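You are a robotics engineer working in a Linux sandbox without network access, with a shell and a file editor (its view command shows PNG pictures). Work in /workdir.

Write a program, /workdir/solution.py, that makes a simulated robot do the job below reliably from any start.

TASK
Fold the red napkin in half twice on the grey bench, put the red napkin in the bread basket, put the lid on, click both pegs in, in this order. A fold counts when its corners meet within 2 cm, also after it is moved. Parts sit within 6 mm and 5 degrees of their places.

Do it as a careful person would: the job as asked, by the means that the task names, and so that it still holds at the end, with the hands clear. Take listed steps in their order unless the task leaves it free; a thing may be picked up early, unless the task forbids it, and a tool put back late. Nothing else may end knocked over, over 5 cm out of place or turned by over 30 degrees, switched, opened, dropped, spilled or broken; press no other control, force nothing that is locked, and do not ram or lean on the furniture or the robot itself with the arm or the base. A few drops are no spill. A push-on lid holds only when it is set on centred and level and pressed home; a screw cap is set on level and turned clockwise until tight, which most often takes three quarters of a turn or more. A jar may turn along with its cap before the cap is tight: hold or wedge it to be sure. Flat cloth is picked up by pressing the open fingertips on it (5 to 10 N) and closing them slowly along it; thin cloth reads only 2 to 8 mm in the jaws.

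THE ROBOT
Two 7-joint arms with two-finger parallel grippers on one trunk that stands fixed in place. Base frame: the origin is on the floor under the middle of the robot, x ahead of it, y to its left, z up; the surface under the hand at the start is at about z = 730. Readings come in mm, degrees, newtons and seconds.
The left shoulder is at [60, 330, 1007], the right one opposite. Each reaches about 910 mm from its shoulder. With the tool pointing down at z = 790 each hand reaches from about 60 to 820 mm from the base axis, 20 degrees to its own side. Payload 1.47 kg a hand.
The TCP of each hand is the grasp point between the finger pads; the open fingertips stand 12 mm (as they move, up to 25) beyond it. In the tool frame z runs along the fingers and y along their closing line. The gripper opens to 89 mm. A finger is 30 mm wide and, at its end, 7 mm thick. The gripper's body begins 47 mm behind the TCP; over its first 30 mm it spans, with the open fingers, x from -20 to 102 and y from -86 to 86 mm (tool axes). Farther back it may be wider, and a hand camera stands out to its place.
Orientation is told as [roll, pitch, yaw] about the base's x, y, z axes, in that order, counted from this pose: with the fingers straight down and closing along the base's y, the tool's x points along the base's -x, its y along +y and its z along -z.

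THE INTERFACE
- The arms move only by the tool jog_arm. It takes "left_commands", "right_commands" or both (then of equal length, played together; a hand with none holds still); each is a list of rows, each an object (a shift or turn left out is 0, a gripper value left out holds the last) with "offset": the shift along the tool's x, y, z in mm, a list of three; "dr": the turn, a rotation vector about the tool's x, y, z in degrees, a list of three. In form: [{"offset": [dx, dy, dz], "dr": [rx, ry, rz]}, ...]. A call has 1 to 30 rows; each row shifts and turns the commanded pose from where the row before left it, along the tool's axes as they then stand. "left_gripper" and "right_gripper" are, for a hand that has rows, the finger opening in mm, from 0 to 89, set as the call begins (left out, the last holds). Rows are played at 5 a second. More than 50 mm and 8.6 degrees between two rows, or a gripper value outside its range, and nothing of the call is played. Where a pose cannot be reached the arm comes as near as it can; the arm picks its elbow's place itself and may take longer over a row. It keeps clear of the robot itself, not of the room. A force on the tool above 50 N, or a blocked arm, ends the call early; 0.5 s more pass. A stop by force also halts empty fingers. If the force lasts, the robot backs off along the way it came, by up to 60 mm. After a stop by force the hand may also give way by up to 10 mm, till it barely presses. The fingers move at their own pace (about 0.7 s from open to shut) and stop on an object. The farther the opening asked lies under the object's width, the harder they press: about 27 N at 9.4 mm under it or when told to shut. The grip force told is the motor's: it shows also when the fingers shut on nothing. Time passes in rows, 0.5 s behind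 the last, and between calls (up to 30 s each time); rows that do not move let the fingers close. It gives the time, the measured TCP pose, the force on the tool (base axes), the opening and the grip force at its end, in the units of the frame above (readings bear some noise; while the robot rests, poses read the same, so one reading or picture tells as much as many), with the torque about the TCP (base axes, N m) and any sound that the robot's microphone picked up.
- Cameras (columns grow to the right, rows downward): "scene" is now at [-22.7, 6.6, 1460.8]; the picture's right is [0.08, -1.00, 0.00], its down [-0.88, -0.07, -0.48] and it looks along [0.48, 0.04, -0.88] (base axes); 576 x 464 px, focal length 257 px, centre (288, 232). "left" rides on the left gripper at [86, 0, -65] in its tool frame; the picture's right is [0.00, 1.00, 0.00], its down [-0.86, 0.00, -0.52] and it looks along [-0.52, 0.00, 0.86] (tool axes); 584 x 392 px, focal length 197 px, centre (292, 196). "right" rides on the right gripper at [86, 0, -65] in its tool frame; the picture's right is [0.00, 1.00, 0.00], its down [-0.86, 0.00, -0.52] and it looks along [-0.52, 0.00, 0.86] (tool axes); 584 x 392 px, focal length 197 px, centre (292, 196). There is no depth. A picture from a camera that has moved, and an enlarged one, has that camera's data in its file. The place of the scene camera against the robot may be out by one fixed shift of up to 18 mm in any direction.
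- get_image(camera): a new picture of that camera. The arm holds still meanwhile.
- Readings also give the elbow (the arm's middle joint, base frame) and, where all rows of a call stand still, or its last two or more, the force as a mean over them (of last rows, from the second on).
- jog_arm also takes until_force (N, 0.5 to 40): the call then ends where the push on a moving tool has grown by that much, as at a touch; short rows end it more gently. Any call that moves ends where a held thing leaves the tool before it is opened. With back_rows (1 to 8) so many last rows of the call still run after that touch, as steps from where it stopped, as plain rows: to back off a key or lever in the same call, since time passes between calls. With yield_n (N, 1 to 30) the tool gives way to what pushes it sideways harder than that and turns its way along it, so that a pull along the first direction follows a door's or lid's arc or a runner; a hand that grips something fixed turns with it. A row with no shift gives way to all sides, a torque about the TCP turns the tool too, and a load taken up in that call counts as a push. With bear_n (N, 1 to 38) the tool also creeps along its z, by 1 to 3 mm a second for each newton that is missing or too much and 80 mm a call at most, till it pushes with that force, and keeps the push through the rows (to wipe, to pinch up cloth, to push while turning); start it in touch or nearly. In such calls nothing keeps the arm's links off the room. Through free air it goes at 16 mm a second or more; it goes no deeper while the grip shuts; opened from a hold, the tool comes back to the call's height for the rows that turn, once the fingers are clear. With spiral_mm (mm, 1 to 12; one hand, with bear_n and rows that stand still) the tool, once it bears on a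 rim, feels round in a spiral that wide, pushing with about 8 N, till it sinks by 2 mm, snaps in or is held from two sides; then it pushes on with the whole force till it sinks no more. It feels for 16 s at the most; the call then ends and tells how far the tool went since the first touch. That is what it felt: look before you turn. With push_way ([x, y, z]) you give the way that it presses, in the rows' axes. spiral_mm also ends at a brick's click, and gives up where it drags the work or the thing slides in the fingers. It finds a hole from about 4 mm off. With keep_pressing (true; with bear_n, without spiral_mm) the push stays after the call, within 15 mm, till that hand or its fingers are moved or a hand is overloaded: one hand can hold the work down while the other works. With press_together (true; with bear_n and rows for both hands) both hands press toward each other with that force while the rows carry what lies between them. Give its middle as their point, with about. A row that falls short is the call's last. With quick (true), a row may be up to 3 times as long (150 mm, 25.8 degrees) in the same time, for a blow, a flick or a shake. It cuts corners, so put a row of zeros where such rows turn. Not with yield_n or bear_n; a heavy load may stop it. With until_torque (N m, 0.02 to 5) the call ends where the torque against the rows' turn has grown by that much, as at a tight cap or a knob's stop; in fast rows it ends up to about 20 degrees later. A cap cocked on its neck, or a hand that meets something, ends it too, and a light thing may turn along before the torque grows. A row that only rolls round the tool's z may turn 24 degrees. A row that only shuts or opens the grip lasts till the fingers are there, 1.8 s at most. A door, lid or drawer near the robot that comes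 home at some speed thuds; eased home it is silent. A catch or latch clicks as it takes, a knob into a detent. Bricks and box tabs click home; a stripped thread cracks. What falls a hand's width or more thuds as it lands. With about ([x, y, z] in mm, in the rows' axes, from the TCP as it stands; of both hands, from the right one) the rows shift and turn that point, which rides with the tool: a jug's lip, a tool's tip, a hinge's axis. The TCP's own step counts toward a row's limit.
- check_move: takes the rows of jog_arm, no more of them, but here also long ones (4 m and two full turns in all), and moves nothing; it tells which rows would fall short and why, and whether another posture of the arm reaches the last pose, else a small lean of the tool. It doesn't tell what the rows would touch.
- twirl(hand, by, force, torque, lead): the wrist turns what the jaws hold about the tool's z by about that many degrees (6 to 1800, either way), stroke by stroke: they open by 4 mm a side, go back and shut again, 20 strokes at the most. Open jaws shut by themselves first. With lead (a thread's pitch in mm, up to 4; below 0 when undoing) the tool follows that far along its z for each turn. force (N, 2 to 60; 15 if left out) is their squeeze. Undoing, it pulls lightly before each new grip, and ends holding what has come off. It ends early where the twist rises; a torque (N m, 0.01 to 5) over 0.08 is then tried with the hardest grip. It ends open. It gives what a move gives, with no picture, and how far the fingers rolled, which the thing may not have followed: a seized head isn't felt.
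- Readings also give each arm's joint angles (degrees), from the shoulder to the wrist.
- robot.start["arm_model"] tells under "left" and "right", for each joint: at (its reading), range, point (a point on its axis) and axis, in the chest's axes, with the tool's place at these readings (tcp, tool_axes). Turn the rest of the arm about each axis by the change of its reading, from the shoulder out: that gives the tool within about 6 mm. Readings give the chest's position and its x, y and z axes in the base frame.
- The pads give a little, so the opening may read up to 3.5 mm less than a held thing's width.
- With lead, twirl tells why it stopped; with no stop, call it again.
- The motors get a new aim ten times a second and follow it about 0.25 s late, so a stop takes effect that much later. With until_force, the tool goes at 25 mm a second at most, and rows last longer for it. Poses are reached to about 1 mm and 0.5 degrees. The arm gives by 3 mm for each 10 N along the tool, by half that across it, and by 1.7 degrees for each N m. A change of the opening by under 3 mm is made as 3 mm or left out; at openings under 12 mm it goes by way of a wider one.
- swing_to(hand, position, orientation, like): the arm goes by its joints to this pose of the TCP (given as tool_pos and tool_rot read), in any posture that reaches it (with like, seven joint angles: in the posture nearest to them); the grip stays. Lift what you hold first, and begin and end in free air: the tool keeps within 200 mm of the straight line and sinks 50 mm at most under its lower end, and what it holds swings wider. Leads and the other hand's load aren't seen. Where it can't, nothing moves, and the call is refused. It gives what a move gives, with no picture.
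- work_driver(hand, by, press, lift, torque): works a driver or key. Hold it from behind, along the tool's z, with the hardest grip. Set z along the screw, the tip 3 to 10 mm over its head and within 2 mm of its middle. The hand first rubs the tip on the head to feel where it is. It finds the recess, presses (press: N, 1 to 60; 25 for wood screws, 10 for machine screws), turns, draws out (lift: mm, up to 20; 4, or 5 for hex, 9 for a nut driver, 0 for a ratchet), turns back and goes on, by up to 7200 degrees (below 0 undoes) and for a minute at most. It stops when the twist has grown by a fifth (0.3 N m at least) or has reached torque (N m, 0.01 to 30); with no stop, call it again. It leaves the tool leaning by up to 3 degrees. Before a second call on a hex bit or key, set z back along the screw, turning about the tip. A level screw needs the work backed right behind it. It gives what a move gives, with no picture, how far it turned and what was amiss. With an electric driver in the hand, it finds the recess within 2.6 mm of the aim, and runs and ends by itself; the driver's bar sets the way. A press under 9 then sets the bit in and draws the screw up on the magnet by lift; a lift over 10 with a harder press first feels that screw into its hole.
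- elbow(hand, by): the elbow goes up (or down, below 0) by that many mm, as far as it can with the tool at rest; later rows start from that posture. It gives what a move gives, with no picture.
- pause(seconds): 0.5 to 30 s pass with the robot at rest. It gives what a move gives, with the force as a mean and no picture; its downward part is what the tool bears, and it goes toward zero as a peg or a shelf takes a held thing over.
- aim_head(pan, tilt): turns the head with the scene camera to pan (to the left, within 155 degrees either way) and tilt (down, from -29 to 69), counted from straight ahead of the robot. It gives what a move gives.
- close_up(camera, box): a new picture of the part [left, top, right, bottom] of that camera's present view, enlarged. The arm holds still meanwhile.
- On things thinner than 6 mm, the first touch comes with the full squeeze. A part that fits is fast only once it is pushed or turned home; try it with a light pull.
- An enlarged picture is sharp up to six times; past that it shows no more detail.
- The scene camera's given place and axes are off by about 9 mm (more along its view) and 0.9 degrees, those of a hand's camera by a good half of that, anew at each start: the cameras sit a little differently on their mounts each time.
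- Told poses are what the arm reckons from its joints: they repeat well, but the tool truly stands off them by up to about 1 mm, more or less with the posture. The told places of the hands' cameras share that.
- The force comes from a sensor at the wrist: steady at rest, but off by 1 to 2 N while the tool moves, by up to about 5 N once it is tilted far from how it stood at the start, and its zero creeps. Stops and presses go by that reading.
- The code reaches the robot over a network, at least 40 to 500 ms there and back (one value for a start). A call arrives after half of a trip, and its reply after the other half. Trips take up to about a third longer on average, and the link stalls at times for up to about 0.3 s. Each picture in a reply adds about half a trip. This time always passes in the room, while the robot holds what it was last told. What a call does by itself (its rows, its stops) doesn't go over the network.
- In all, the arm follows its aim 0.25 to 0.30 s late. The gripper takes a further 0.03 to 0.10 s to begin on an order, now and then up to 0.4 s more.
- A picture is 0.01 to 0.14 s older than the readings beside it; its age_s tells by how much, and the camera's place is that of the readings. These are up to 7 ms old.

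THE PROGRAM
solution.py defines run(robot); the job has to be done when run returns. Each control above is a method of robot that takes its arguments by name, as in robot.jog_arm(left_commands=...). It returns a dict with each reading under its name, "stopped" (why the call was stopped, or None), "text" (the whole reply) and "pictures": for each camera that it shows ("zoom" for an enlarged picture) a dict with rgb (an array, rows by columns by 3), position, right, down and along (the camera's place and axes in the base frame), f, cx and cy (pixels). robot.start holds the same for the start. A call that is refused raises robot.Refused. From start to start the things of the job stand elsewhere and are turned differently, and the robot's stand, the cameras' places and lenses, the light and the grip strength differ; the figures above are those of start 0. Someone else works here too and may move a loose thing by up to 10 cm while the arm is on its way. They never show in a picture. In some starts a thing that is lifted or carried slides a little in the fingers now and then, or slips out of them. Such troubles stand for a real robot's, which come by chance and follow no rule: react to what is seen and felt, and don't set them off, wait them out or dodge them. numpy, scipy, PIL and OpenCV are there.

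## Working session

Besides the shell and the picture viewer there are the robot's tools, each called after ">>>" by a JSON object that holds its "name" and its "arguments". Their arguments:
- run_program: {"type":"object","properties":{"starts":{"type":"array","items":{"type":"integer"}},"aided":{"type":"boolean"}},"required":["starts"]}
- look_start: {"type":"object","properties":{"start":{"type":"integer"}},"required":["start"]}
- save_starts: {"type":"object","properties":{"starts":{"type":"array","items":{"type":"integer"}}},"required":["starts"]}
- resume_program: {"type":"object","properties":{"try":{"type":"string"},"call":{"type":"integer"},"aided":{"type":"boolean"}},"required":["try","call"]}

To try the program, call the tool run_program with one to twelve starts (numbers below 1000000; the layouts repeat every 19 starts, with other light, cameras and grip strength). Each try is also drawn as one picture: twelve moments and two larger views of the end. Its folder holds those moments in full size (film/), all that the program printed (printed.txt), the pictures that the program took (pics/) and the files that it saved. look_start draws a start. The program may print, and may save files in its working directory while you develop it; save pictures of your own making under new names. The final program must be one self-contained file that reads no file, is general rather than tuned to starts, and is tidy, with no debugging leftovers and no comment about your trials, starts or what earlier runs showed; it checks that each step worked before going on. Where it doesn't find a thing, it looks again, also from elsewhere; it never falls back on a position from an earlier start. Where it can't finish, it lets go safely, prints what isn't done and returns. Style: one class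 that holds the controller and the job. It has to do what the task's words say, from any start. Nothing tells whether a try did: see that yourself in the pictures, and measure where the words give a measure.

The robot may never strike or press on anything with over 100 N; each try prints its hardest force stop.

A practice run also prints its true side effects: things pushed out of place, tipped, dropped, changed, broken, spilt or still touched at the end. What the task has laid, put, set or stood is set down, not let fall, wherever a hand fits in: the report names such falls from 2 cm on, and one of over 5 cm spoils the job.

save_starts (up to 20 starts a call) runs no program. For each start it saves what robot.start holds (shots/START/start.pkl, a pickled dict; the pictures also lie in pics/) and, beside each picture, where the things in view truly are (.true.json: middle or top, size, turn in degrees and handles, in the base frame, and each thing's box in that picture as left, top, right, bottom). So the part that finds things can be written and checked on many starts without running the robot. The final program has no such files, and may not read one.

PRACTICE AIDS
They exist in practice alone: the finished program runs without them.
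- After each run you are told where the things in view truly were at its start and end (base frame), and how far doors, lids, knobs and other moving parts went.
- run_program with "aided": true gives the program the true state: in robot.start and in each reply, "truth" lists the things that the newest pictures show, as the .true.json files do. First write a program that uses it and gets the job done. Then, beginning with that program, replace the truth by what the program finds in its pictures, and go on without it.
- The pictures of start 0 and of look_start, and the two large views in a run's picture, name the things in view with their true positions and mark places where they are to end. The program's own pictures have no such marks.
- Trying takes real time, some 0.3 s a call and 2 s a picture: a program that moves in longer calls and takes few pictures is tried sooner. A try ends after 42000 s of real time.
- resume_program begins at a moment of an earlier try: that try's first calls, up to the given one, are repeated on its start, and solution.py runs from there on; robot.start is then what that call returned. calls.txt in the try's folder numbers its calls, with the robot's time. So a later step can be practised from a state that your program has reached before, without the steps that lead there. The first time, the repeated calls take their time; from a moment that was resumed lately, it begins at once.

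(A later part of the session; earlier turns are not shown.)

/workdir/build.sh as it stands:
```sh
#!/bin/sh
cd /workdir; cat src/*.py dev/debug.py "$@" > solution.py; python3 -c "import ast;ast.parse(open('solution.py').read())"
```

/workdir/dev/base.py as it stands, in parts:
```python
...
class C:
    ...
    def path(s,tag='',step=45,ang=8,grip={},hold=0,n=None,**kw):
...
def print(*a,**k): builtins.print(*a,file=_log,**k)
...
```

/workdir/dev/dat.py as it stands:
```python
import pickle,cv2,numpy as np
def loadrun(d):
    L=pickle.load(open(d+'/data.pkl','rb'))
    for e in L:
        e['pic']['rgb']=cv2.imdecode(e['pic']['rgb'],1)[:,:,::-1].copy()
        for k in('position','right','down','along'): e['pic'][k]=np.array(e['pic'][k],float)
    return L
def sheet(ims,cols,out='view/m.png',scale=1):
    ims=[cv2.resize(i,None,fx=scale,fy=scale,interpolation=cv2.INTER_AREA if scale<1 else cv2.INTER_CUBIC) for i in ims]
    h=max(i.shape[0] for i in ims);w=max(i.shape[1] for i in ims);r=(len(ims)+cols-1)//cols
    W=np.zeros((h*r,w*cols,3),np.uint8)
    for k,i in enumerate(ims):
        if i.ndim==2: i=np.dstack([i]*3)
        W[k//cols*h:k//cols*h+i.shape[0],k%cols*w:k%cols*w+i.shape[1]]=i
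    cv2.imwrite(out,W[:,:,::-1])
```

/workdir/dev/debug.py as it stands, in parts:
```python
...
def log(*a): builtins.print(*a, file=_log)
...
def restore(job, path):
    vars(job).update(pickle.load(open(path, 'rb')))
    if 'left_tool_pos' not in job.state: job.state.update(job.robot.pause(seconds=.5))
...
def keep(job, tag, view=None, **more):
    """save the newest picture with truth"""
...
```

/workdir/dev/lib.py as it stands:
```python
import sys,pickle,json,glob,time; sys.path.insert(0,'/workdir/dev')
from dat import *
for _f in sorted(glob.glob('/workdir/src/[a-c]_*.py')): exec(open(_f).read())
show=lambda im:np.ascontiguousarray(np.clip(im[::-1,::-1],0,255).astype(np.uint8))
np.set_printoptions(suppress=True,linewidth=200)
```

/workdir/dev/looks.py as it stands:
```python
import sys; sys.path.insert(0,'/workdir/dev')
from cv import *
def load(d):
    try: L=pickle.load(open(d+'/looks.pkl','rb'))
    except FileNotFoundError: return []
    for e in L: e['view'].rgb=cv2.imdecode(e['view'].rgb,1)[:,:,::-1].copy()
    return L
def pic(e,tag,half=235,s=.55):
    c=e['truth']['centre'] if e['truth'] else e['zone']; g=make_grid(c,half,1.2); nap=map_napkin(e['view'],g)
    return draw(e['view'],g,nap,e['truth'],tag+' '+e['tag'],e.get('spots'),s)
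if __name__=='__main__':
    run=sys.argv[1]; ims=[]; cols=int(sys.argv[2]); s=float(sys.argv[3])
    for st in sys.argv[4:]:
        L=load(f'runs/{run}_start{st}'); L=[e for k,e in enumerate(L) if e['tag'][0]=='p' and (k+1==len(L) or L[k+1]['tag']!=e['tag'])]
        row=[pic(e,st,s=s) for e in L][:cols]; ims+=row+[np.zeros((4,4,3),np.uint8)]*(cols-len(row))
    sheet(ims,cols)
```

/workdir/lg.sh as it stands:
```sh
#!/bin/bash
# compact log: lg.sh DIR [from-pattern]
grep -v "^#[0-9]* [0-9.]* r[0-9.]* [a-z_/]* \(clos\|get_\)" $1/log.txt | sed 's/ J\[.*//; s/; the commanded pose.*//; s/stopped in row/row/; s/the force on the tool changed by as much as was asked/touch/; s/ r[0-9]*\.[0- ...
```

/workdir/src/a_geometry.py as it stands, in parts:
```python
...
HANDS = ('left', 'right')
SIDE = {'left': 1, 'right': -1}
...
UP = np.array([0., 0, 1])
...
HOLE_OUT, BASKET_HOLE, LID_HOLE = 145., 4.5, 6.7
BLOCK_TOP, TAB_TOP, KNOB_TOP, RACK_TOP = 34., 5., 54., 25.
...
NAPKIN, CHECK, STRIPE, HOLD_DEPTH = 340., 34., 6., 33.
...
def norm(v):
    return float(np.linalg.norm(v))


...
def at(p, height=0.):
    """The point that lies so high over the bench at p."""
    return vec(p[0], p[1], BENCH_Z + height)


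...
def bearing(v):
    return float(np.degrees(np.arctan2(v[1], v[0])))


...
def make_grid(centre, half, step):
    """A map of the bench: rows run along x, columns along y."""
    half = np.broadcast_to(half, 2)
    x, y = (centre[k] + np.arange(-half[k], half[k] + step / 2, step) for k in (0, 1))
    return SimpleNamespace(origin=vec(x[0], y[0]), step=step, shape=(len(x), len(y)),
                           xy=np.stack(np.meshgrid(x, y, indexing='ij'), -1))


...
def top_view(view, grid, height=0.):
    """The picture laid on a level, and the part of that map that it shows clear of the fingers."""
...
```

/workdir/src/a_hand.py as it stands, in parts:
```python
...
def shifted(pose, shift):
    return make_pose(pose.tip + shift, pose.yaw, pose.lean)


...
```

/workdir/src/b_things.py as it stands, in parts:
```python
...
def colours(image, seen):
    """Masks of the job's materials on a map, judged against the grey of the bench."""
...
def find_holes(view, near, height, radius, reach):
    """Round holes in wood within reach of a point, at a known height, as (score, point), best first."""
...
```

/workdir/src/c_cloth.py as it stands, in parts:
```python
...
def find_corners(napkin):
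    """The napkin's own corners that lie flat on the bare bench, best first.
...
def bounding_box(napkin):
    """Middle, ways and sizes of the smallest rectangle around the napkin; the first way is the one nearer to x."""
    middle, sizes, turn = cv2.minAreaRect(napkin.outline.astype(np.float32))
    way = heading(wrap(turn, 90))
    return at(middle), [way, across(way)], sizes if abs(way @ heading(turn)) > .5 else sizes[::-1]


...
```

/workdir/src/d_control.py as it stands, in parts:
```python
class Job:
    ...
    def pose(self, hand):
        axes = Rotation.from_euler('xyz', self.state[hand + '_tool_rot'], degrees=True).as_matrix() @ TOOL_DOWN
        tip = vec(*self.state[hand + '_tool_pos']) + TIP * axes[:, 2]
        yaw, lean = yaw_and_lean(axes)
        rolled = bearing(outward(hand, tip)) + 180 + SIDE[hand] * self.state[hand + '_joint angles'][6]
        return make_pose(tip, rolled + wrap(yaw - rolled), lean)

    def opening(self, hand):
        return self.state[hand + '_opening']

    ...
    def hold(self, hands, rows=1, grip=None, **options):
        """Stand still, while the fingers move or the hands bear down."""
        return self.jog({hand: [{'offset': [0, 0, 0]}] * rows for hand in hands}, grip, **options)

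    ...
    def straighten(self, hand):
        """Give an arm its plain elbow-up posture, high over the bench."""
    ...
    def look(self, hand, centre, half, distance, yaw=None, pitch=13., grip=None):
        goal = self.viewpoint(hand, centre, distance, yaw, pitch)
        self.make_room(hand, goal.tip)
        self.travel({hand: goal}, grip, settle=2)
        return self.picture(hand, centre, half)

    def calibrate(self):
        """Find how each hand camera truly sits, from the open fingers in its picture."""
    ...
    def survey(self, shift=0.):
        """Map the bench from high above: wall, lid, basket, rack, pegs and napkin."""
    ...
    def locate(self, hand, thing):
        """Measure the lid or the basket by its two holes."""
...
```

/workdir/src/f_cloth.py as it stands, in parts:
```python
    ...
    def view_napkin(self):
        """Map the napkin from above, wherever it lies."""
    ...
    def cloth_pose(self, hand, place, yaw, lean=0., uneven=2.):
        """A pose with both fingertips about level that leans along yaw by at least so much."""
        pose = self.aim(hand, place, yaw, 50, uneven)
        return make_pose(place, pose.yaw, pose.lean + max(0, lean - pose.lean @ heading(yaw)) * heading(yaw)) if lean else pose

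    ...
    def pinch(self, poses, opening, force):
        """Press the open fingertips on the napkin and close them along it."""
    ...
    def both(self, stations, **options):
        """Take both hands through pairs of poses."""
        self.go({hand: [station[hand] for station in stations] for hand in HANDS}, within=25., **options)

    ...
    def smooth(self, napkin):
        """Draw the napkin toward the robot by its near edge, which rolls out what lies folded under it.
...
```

>>> {"name": "run_program", "arguments": {"starts": [22,30,32,33,34,35,36,37], "aided": true}}

```text
start 22: the program ran to its end; ended at 327 s after 140 calls; force stops 1, the hardest at 50 N; side effects: none; picture: runs/043_start22/film.png
truly, at the start (base frame, mm): red napkin middle [404.0, 1.0, 751.0], its own corners [[472.0, 85.0, 732.0], [430.0, -34.0, 730.0], [445.0, -37.0, 731.0], [356.0, 54.0, 731.0]], 20% lying open; grey bench top [475.0, -10.0, 730.0], turned -90.0 degrees; bread basket top [458.0, -444.0, 734.0], turned 134.0 degrees; bread basket middle [458.0, -444.0, 757.0], turned 134.0 degrees; woven basket lid middle [377.0, 337.0, 757.0], turned -94.0 degrees; red lid peg middle [705.0, 162.0, 740.0], turned 73.0 degrees; red lid peg middle [691.0, 292.0, 740.0], turned 101.0 degrees
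truly, at the end (base frame, mm): red napkin middle [430.0, -27.0, 731.0], its own corners [[604.0, 148.0, 731.0], [272.0, 128.0, 731.0], [258.0, -198.0, 734.0], [604.0, -198.0, 732.0]], 100% lying open; grey bench top [475.0, -10.0, 730.0], turned -90.0 degrees; bread basket top [458.0, -444.0, 734.0], turned 134.0 degrees; bread basket middle [458.0, -444.0, 757.0], turned 134.0 degrees; woven basket lid middle [377.0, 337.0, 757.0], turned -94.0 degrees; red lid peg middle [621.0, 216.0, 741.0], turned -93.0 degrees; red lid peg middle [691.0, 292.0, 740.0], turned 101.0 degrees

start 30: the program ran to its end; ended at 347 s after 151 calls; force stops 0; side effects: none; picture: runs/043_start30/film.png
truly, at the start (base frame, mm): red napkin middle [569.0, 9.0, 754.0], its own corners [[657.0, 98.0, 736.0], [614.0, -18.0, 731.0], [642.0, -4.0, 777.0], [515.0, 84.0, 731.0]], 22% lying open; bread basket top [631.0, -361.0, 734.0], turned 3.0 degrees; bread basket middle [631.0, -361.0, 757.0], turned 3.0 degrees; woven basket lid middle [511.0, 324.0, 757.0], turned -88.0 degrees; red lid peg middle [732.0, 328.0, 740.0], turned 2.0 degrees; red lid peg middle [820.0, 224.0, 740.0], turned 75.0 degrees
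truly, at the end (base frame, mm): red napkin middle [647.0, -360.0, 750.0], its own corners [[642.0, -274.0, 740.0], [593.0, -281.0, 741.0], [556.0, -305.0, 735.0], [583.0, -333.0, 736.0]], 18% lying open; grey bench top [625.0, -10.0, 730.0], turned -90.0 degrees; bread basket top [631.0, -361.0, 734.0], turned 3.0 degrees; bread basket middle [631.0, -361.0, 757.0], turned 3.0 degrees; woven basket lid middle [511.0, 324.0, 757.0], turned -88.0 degrees; red lid peg middle [732.0, 328.0, 740.0], turned 2.0 degrees; red lid peg middle [820.0, 224.0, 740.0], turned 75.0 degrees
truly, parts that move: second right window handle turns from 0 (shut) to 90 (open) degrees: 0 at the start, 0 to 0 on the way, 0 at the end

start 32: the program ran to its end; ended at 479 s after 190 calls; force stops 3, the hardest at 50 N; side effects: none; picture: runs/043_start32/film.png
truly, at the start (base frame, mm): red napkin middle [426.0, 38.0, 750.0], its own corners [[520.0, 85.0, 731.0], [451.0, -18.0, 731.0], [446.0, -89.0, 735.0], [336.0, 157.0, 731.0]], 30% lying open; bread basket top [407.0, -263.0, 734.0], turned -86.0 degrees; bread basket middle [407.0, -263.0, 757.0], turned -86.0 degrees; woven basket lid middle [395.0, 505.0, 757.0], turned 59.0 degrees; red lid peg middle [395.0, 155.0, 740.0], turned -43.0 degrees; red lid peg middle [582.0, 99.0, 740.0], turned -16.0 degrees
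truly, at the end (base frame, mm): red napkin middle [353.0, 46.0, 732.0], its own corners [[464.0, 217.0, 732.0], [220.0, 215.0, 731.0], [245.0, -121.0, 731.0], [464.0, -118.0, 757.0]], 81% lying open; grey bench top [475.0, 40.0, 730.0], turned -90.0 degrees; bread basket top [418.0, -267.0, 734.0], turned -90.0 degrees; bread basket middle [418.0, -267.0, 757.0], turned -90.0 degrees; woven basket lid middle [395.0, 505.0, 757.0], turned 59.0 degrees; red lid peg middle [372.0, 316.0, 741.0], turned 136.0 degrees; red lid peg middle [624.0, 296.0, 741.0], turned 165.0 degrees

start 33: the program ran to its end; ended at 47 s after 33 calls; force stops 0; side effects: none; picture: runs/043_start33/film.png
truly, at the start (base frame, mm): red napkin middle [426.0, -62.0, 750.0], its own corners [[520.0, -15.0, 731.0], [451.0, -118.0, 731.0], [446.0, -189.0, 735.0], [336.0, 57.0, 731.0]], 30% lying open; grey bench top [475.0, -60.0, 730.0], turned -90.0 degrees; bread basket top [364.0, -414.0, 734.0], turned 17.0 degrees; bread basket middle [364.0, -414.0, 757.0], turned 17.0 degrees; woven basket lid middle [349.0, 252.0, 757.0], turned -103.0 degrees; red lid peg middle [543.0, -142.0, 740.0], turned 35.0 degrees; red lid peg middle [614.0, 323.0, 740.0], turned 94.0 degrees
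truly, at the end (base frame, mm): red napkin middle [426.0, -62.0, 750.0], its own corners [[520.0, -15.0, 731.0], [451.0, -118.0, 731.0], [446.0, -189.0, 735.0], [336.0, 57.0, 731.0]], 30% lying open; grey bench top [475.0, -60.0, 730.0], turned -90.0 degrees; bread basket top [364.0, -414.0, 734.0], turned 17.0 degrees; bread basket middle [364.0, -414.0, 757.0], turned 17.0 degrees; woven basket lid middle [349.0, 252.0, 757.0], turned -103.0 degrees; red lid peg middle [543.0, -142.0, 740.0], turned 35.0 degrees; red lid peg middle [614.0, 323.0, 740.0], turned 94.0 degrees
ERR the holes of the lid or the basket are not seen

start 34: the program ran to its end; ended at 352 s after 143 calls; force stops 1, the hardest at 52 N; side effects: none; picture: runs/043_start34/film.png
truly, at the start (base frame, mm): red napkin middle [594.0, -50.0, 749.0], its own corners [[688.0, 17.0, 731.0], [627.0, -85.0, 731.0], [610.0, -103.0, 753.0], [505.0, 56.0, 731.0]], 29% lying open; grey bench top [575.0, -10.0, 730.0], turned -90.0 degrees; bread basket top [623.0, -369.0, 734.0], turned 26.0 degrees; bread basket middle [623.0, -369.0, 757.0], turned 26.0 degrees; woven basket lid middle [492.0, 342.0, 757.0], turned 106.0 degrees; red lid peg middle [666.0, 81.0, 740.0], turned -154.0 degrees; red lid peg middle [772.0, 119.0, 740.0], turned 12.0 degrees
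truly, at the end (base frame, mm): red napkin middle [503.0, -37.0, 731.0], its own corners [[672.0, 119.0, 733.0], [333.0, 133.0, 736.0], [333.0, -141.0, 732.0], [669.0, -147.0, 732.0]], 88% lying open; grey bench top [575.0, -10.0, 730.0], turned -90.0 degrees; bread basket top [623.0, -369.0, 734.0], turned 26.0 degrees; bread basket middle [623.0, -369.0, 757.0], turned 26.0 degrees; woven basket lid middle [492.0, 342.0, 757.0], turned 106.0 degrees; red lid peg middle [706.0, 325.0, 741.0], turned -94.0 degrees; red lid peg middle [723.0, 226.0, 741.0], turned 91.0 degrees
truly, parts that move: second right window handle turns from 0 (shut) to 90 (open) degrees: 0 at the start, 0 to 0 on the way, 0 at the end

start 35: the program ran to its end; ended at 489 s after 192 calls; force stops 0; side effects: none; picture: runs/043_start35/film.png
truly, at the start (base frame, mm): red napkin middle [526.0, -12.0, 750.0], its own corners [[620.0, 35.0, 731.0], [551.0, -68.0, 731.0], [546.0, -139.0, 735.0], [436.0, 107.0, 731.0]], 30% lying open; grey bench top [575.0, -10.0, 730.0], turned -90.0 degrees; bread basket top [500.0, -342.0, 734.0], turned 170.0 degrees; bread basket middle [500.0, -342.0, 757.0], turned 170.0 degrees; woven basket lid middle [471.0, 366.0, 757.0], turned -93.0 degrees; red lid peg middle [775.0, 201.0, 740.0], turned -22.0 degrees; red lid peg middle [703.0, -76.0, 740.0], turned -146.0 degrees
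truly, at the end (base frame, mm): red napkin middle [500.0, -339.0, 748.0], its own corners [[474.0, -240.0, 757.0], [507.0, -315.0, 735.0], [513.0, -255.0, 734.0], [395.0, -330.0, 735.0]], 26% lying open; grey bench top [575.0, -10.0, 730.0], turned -90.0 degrees; bread basket top [500.0, -342.0, 734.0], turned 170.0 degrees; bread basket middle [500.0, -342.0, 757.0], turned 170.0 degrees; woven basket lid middle [471.0, 366.0, 757.0], turned -93.0 degrees; red lid peg middle [775.0, 201.0, 740.0], turned -22.0 degrees; red lid peg middle [718.0, -243.0, 741.0], turned 91.0 degrees

start 36: the program ran to its end; ended at 339 s after 156 calls; force stops 0; side effects: none; picture: runs/043_start36/film.png
truly, at the start (base frame, mm): red napkin middle [376.0, -6.0, 752.0], its own corners [[478.0, 29.0, 731.0], [400.0, -66.0, 731.0], [357.0, -136.0, 739.0], [320.0, 113.0, 731.0]], 31% lying open; grey bench top [475.0, 40.0, 730.0], turned -90.0 degrees; bread basket top [362.0, -408.0, 734.0], turned -171.0 degrees; bread basket middle [362.0, -408.0, 757.0], turned -171.0 degrees; woven basket lid middle [366.0, 447.0, 757.0], turned 164.0 degrees; red lid peg middle [592.0, 142.0, 740.0], turned 101.0 degrees; red lid peg middle [273.0, 206.0, 740.0], turned 124.0 degrees
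truly, at the end (base frame, mm): red napkin middle [412.0, 8.0, 732.0], its own corners [[252.0, 189.0, 731.0], [241.0, -156.0, 731.0], [511.0, -172.0, 731.0], [497.0, 166.0, 732.0]], 85% lying open; grey bench top [475.0, 40.0, 730.0], turned -90.0 degrees; bread basket top [362.0, -408.0, 734.0], turned -171.0 degrees; bread basket middle [362.0, -408.0, 757.0], turned -171.0 degrees; woven basket lid middle [366.0, 447.0, 757.0], turned 164.0 degrees; red lid peg middle [621.0, 254.0, 741.0], turned -92.0 degrees; red lid peg middle [273.0, 255.0, 740.0], turned 92.0 degrees

start 37: the program ran to its end; ended at 352 s after 154 calls; force stops 0; side effects: none; picture: runs/043_start37/film.png
truly, at the start (base frame, mm): red napkin middle [536.0, -35.0, 752.0], its own corners [[640.0, 11.0, 731.0], [572.0, -97.0, 731.0], [568.0, -71.0, 767.0], [435.0, 71.0, 731.0]], 27% lying open; grey bench top [575.0, -10.0, 730.0], turned -90.0 degrees; bread basket top [506.0, -443.0, 734.0], turned -178.0 degrees; bread basket middle [506.0, -443.0, 757.0], turned -178.0 degrees; woven basket lid middle [447.0, 371.0, 757.0], turned -179.0 degrees; red lid peg middle [590.0, 162.0, 740.0], turned 31.0 degrees; red lid peg middle [780.0, 7.0, 740.0], turned -125.0 degrees
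truly, at the end (base frame, mm): red napkin middle [509.0, -5.0, 733.0], its own corners [[651.0, 122.0, 738.0], [612.0, -171.0, 734.0], [404.0, -170.0, 731.0], [390.0, 112.0, 731.0]], 70% lying open; grey bench top [575.0, -10.0, 730.0], turned -90.0 degrees; bread basket top [506.0, -443.0, 734.0], turned -178.0 degrees; bread basket middle [506.0, -443.0, 757.0], turned -178.0 degrees; woven basket lid middle [447.0, 371.0, 757.0], turned -179.0 degrees; red lid peg middle [716.0, 237.0, 741.0], turned 136.0 degrees; red lid peg middle [712.0, 305.0, 740.0], turned -90.0 degrees
```

```bash
cd /workdir; for s in 22 30 32 34 35 36 37; do echo == $s; grep RES runs/043_start$s/log.txt | grep -v "holds\|p0 \|cleared\|zone" | sed 's/RES //; s/call [0-9]* t [0-9]* sides//; s/diag.*open//; s/top//' | cut -c1-70 | tr '\n' '|'; echo; done; python3 dev/looks.py 043 10 .36 22 32 34 35 36 37 30
```

```text
== 22
p1  311 119 234 328  0.44  38.0|p2  215 278 263 327  0.73  27.0|p2s  230 283 265 330  0.76  31.0|p3  275 324 255 341  0.88  17.0|p3s  278 325 274 342  0.89  15.0|p4  218 329 208 345  0.8  17.0|p4s  222 328 209 347  0.81  8.0|p5  246 325 261 343  0.84  23.0|p5s  263 324 276 346  0.9  7.0|p6  306 327 301 327  0.88  32.0|p6  306 327 301 327  0.88  32.0|p6s  332 326 346 346  1.0  5.0|
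== 30
p1  274 156 267 315  0.42  42.0|p2  174 295 279 239  0.8  35.0|p2s  171 296 280 240  0.81  35.0|p3  269 327 259 333  0.89  18.0|p3s  274 327 263 325  0.9  18.0|p4  309 324 290 328  0.88  30.0|p4s  337 332 328 329  0.98  7.0|p5  332 326 280 344  0.9  18.0|p5s  337 336 339 343  0.99  7.0|half  6 343 10 345  0.49  26.0|quarter  23 48 46 48  0.24  47.0|in  49 44 38 83  0.18  59.0|
== 32
p1  337 311 290 240  0.82  53.0|p1  289 312 282 143  0.64  54.0|p2  273 306 275 334  0.79  35.0|RETRY sped in row 12 (right hand): the force on the tool passed its li|p2  273 306 275 334  0.79  35.0|RETRY sped in row 12 (right hand): the force on the tool passed its li|p2  273 306 275 334  0.79  35.0|p2s  277 299 297 334  0.82  34.0|p3  212 308 294 327  0.87  22.0|RETRY sped in row 2 (left hand): the arm was blocked (arm near the rob|p3  215 311 298 329  0.87  22.0|RETRY the napkin was not caught|p4  201 315 296 321  0.85  20.0|p4  201 315 296 321  0.85  20.0|p5  199 332 270 334  0.82  20.0|p5s  203 333 277 340  0.83  19.0|p6  239 336 214 334  0.83  24.0|RETRY sped in row 2 (left hand): the arm was blocked (arm near the rob|p6  244 336 220 335  0.81  27.0|
== 34
RETRY sped in row 1 (left hand): the force on the tool passed its limi|p1  127 156 129 133  0.26  58.0|p2  157 317 221 194  0.41  49.0|p3  261 341 143 253  0.56  38.0|p4  248 307 232 279  0.75  34.0|p4s  250 315 232 280  0.76  31.0|p5  264 252 243 273  0.76  32.0|p5s  265 263 245 274  0.76  32.0|p6  324 274 323 270  0.87  19.0|p6s  339 274 336 266  0.88  13.0|
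== 35
p1  198 282 271 242  0.67  38.0|p1s  196 289 272 245  0.67  37.0|p2  238 272 233 271  0.69  25.0|p2s  245 273 227 286  0.71  30.0|p3  254 283 275 310  0.77  31.0|p3s  268 283 276 303  0.8  30.0|p4  286 246 316 277  0.79  32.0|p4s  327 274 344 275  0.9  18.0|p5  337 276 344 271  0.91  18.0|p5s  339 278 345 276  0.9  8.0|p6  342 321 314 300  0.86  25.0|p6s  340 346 343 343  1.0  15.0|half  344 17 347 14  0.51  15.0|quarter  80 78 194 208  0.26  56.0|in  84 60 139 121  0.26  52.0|
== 36
p1  340 283 341 227  0.84  17.0|p1s  339 286 342 229  0.84  18.0|p2  340 215 342 207  0.81  10.0|p2s  343 214 343 209  0.79  6.0|p3  344 209 343 210  0.79  6.0|p3s  343 211 344 210  0.8  7.0|p4  344 210 344 209  0.84  5.0|p4s  345 212 344 210  0.83  6.0|p5  346 211 341 212  0.81  5.0|p5s  344 212 341 212  0.81  5.0|p6  346 268 338 245  0.86  29.0|p6s  345 270 338 246  0.85  29.0|
== 37
p1  141 256 248 183  0.43  55.0|RETRY the napkin was not caught|p2  140 255 251 161  0.42  55.0|p3  150 276 262 264  0.64  32.0|p3s  156 279 267 274  0.67  32.0|p4  276 269 214 292  0.77  27.0|p4s  277 270 219 291  0.8  25.0|p5  277 271 223 273  0.77  22.0|p5s  279 271 227 274  0.77  22.0|p6  289 206 288 250  0.69  34.0|p6s  295 208 282 261  0.7  34.0|
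```

View /workdir/view/m.png

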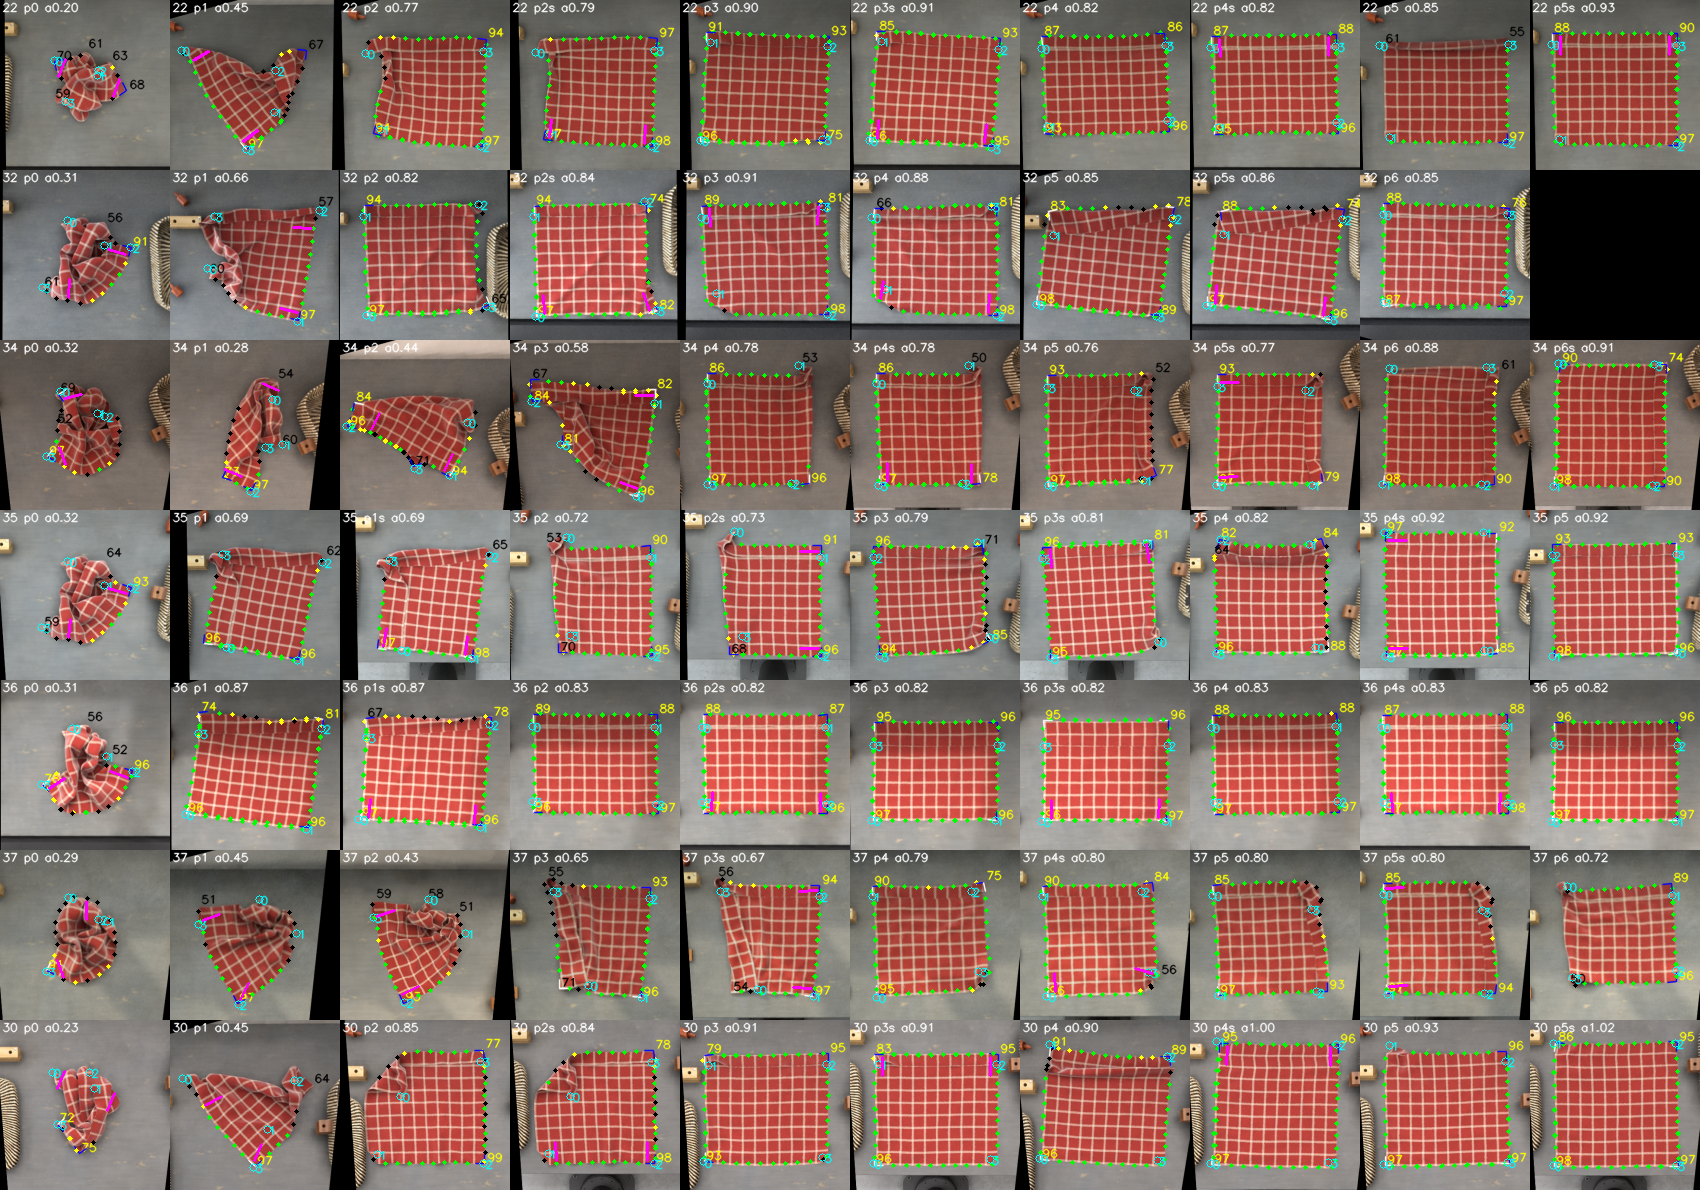

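```bash
cd /workdir; grep "MARK" runs/043_start30/log.txt | tail -5; cat > dev/k3.py <<'E'
def lay(job, nap, end_sign, inset, depth, turn, op):
    centre, (ahead, left), sizes = bounding_box(nap)
    poses = {}
    for h in HANDS:
        c = max(find_corners(nap), key=lambda c: (c.tip - centre) @ (end_sign * ahead + SIDE[h] * left))
        poses[h] = job.cloth_pose(h, c.tip - end_sign * depth * ahead - SIDE[h] * inset * left, bearing(ahead) + 180 + SIDE[h] * (90 - turn))
    gap = norm(poses['left'].tip - poses['right'].tip)
    job.pinch(poses, op, 8); log('RES open', job.opening('left'), job.opening('right'))
    pp = lambda x, z: {h: job.cloth_pose(h, at((x, job.zone[1] + SIDE[h] * gap / 2), z), 180 + SIDE[h] * (90 - turn), 0, 40.) for h in HANDS}
    length, end = NAPKIN - depth, job.zone[0] + 215
    start, top = end - length - 50, length - 3
    job.both([{h: shifted(job.pose(h), UP * 50) for h in HANDS}, pp(start, top)], step=35.); job.hold(HANDS, 4)
    job.both([pp(start + top - 45, 45), pp(end, 14)], step=35.); job.hold(HANDS, 1, grip=60); job.both([pp(end + 15, 70)])
    job.heap = job.zone[None, :2]
V = int(open('/workdir/dev/variant').read())
def main(job):
    restore(job, '../043_start30/state_flat.pkl')
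    nap = job.view_napkin(); keep(job, 'p0')
    for k, e in enumerate((1, -1)):
        lay(job, nap, e, *[(20, 10, 0, 50), (34, 10, 90, 50), (18, 18, 45, 50), (20, 18, 0, 36)][V])
        nap = job.view_napkin(); keep(job, 'p%d' % (k + 1))
        job.smooth(nap); nap = job.view_napkin(); keep(job, 'p%ds' % (k + 1))
E
echo 0 > dev/variant; ./build.sh dev/k3.py
```

```text
MARK n9 call 110 t 250.2
MARK flat call 110 t 250.2
MARK half call 121 t 278.2
MARK quarter call 133 t 310.6
MARK in call 151 t 347.0
```

>>> {"name": "resume_program", "arguments": {"try": "043_start30", "call": 110, "aided": true}}

```text
start 30: the program ran to its end; ended at 334 s after 40 calls; force stops 0; side effects: none; picture: runs/044_start30/film.png
truly, at the start (base frame, mm): red napkin middle [569.0, 9.0, 754.0], its own corners [[657.0, 98.0, 736.0], [614.0, -18.0, 731.0], [642.0, -4.0, 777.0], [515.0, 84.0, 731.0]], 22% lying open; bread basket top [631.0, -361.0, 734.0], turned 3.0 degrees; bread basket middle [631.0, -361.0, 757.0], turned 3.0 degrees; woven basket lid middle [511.0, 324.0, 757.0], turned -88.0 degrees; red lid peg middle [732.0, 328.0, 740.0], turned 2.0 degrees; red lid peg middle [820.0, 224.0, 740.0], turned 75.0 degrees
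truly, at the end (base frame, mm): red napkin middle [530.0, -10.0, 731.0], its own corners [[650.0, 160.0, 746.0], [361.0, 158.0, 731.0], [362.0, -184.0, 735.0], [653.0, -167.0, 732.0]], 91% lying open; grey bench top [625.0, -10.0, 730.0], turned -90.0 degrees; bread basket top [631.0, -361.0, 734.0], turned 3.0 degrees; bread basket middle [631.0, -361.0, 757.0], turned 3.0 degrees; woven basket lid middle [511.0, 324.0, 757.0], turned -88.0 degrees; red lid peg middle [732.0, 328.0, 740.0], turned 2.0 degrees; red lid peg middle [820.0, 224.0, 740.0], turned 75.0 degrees
truly, parts that move: second right window handle turns from 0 (shut) to 90 (open) degrees: 0 at the start, 0 to 0 on the way, 0 at the end
```

```bash
cd /workdir; echo 1 > dev/variant
```

```text
(no output)
```

>>> {"name": "resume_program", "arguments": {"try": "043_start30", "call": 110, "aided": true}}

```text
start 30: the program ran to its end; ended at 336 s after 40 calls; force stops 0; side effects: none; picture: runs/045_start30/film.png
truly, at the start (base frame, mm): red napkin middle [569.0, 9.0, 754.0], its own corners [[657.0, 98.0, 736.0], [614.0, -18.0, 731.0], [642.0, -4.0, 777.0], [515.0, 84.0, 731.0]], 22% lying open; bread basket top [631.0, -361.0, 734.0], turned 3.0 degrees; bread basket middle [631.0, -361.0, 757.0], turned 3.0 degrees; woven basket lid middle [511.0, 324.0, 757.0], turned -88.0 degrees; red lid peg middle [732.0, 328.0, 740.0], turned 2.0 degrees; red lid peg middle [820.0, 224.0, 740.0], turned 75.0 degrees
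truly, at the end (base frame, mm): red napkin middle [550.0, -10.0, 732.0], its own corners [[633.0, 132.0, 731.0], [377.0, 142.0, 731.0], [391.0, -189.0, 732.0], [646.0, -120.0, 731.0]], 85% lying open; grey bench top [625.0, -10.0, 730.0], turned -90.0 degrees; bread basket top [631.0, -361.0, 734.0], turned 3.0 degrees; bread basket middle [631.0, -361.0, 757.0], turned 3.0 degrees; woven basket lid middle [511.0, 324.0, 757.0], turned -88.0 degrees; red lid peg middle [732.0, 328.0, 740.0], turned 2.0 degrees; red lid peg middle [820.0, 224.0, 740.0], turned 75.0 degrees
```

```bash
cd /workdir; cat > dev/sheet.py <<'E'
import sys; sys.path.insert(0,'/workdir/dev')
from looks import *
cols=int(sys.argv[1]); s=float(sys.argv[2]); half=float(sys.argv[3]); skip=int(sys.argv[4]); ims=[]
for d in sys.argv[5:]:
    for g in sorted(glob.glob('runs/'+d+'*')):
        row=[pic(e,g[5:].replace('_start','/'),half,s) for e in load(g)[skip:]]
        ims+=row+[np.zeros((4,4,3),np.uint8)]*(-len(row)%cols)
sheet(ims,cols)
E
grep -h "RES\|Error" runs/04[45]*/log.txt | cut -c1-110; python3 dev/sheet.py 4 .65 235 1 044 045
```

```text
RES p0 call 2 t 252 sides 337 336 339 343 diag 481 476 open 0.99 top 7.0
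RES open 1.9 1.9
RES p1 call 14 t 280 sides 305 322 303 344 diag 462 437 open 0.93 top 29.0
RES p1s call 21 t 296 sides 306 331 311 345 diag 466 448 open 0.95 top 21.0
RES open 1.9 1.9
RES p2 call 33 t 320 sides 290 339 290 324 diag 450 430 open 0.88 top 18.0
RES p2s call 40 t 334 sides 289 342 291 327 diag 448 436 open 0.91 top 20.0
RES p0 call 2 t 252 sides 337 336 339 343 diag 481 476 open 0.99 top 7.0
RES open 1.6 2.4
RES p1 call 14 t 282 sides 333 308 339 343 diag 470 464 open 0.96 top 20.0
RES p1s call 21 t 296 sides 341 330 341 342 diag 480 477 open 1.0 top 13.0
RES open 1.9 2.4
RES p2 call 33 t 322 sides 259 330 262 231 diag 395 364 open 0.83 top 28.0
RES p2s call 40 t 336 sides 256 331 264 252 diag 402 375 open 0.85 top 31.0
```

View /workdir/view/m.png

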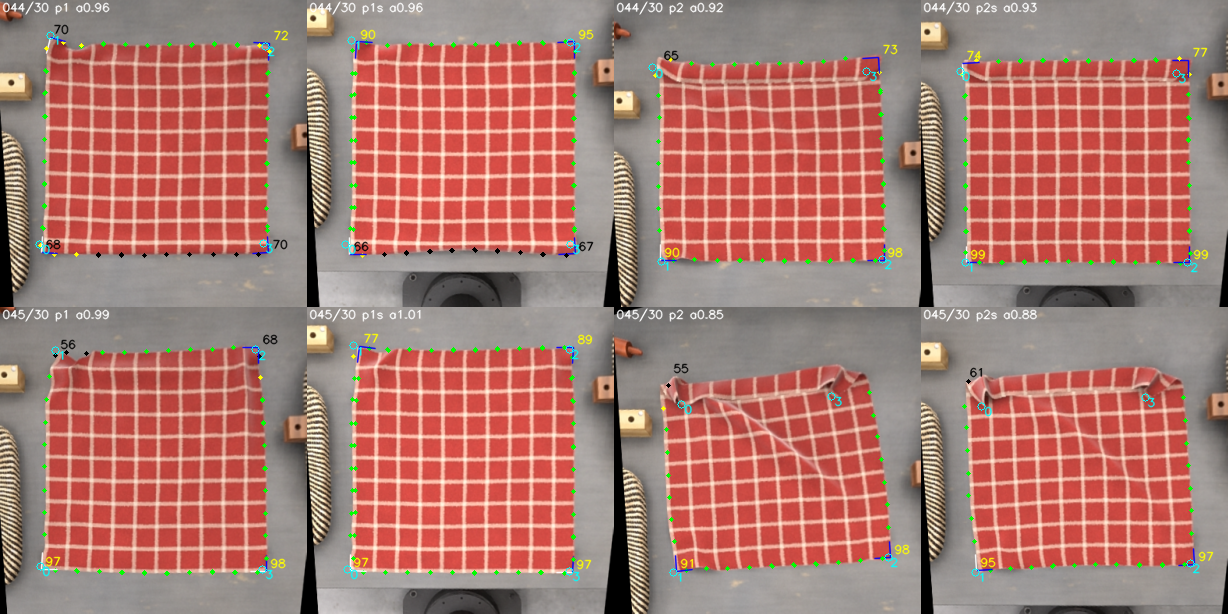

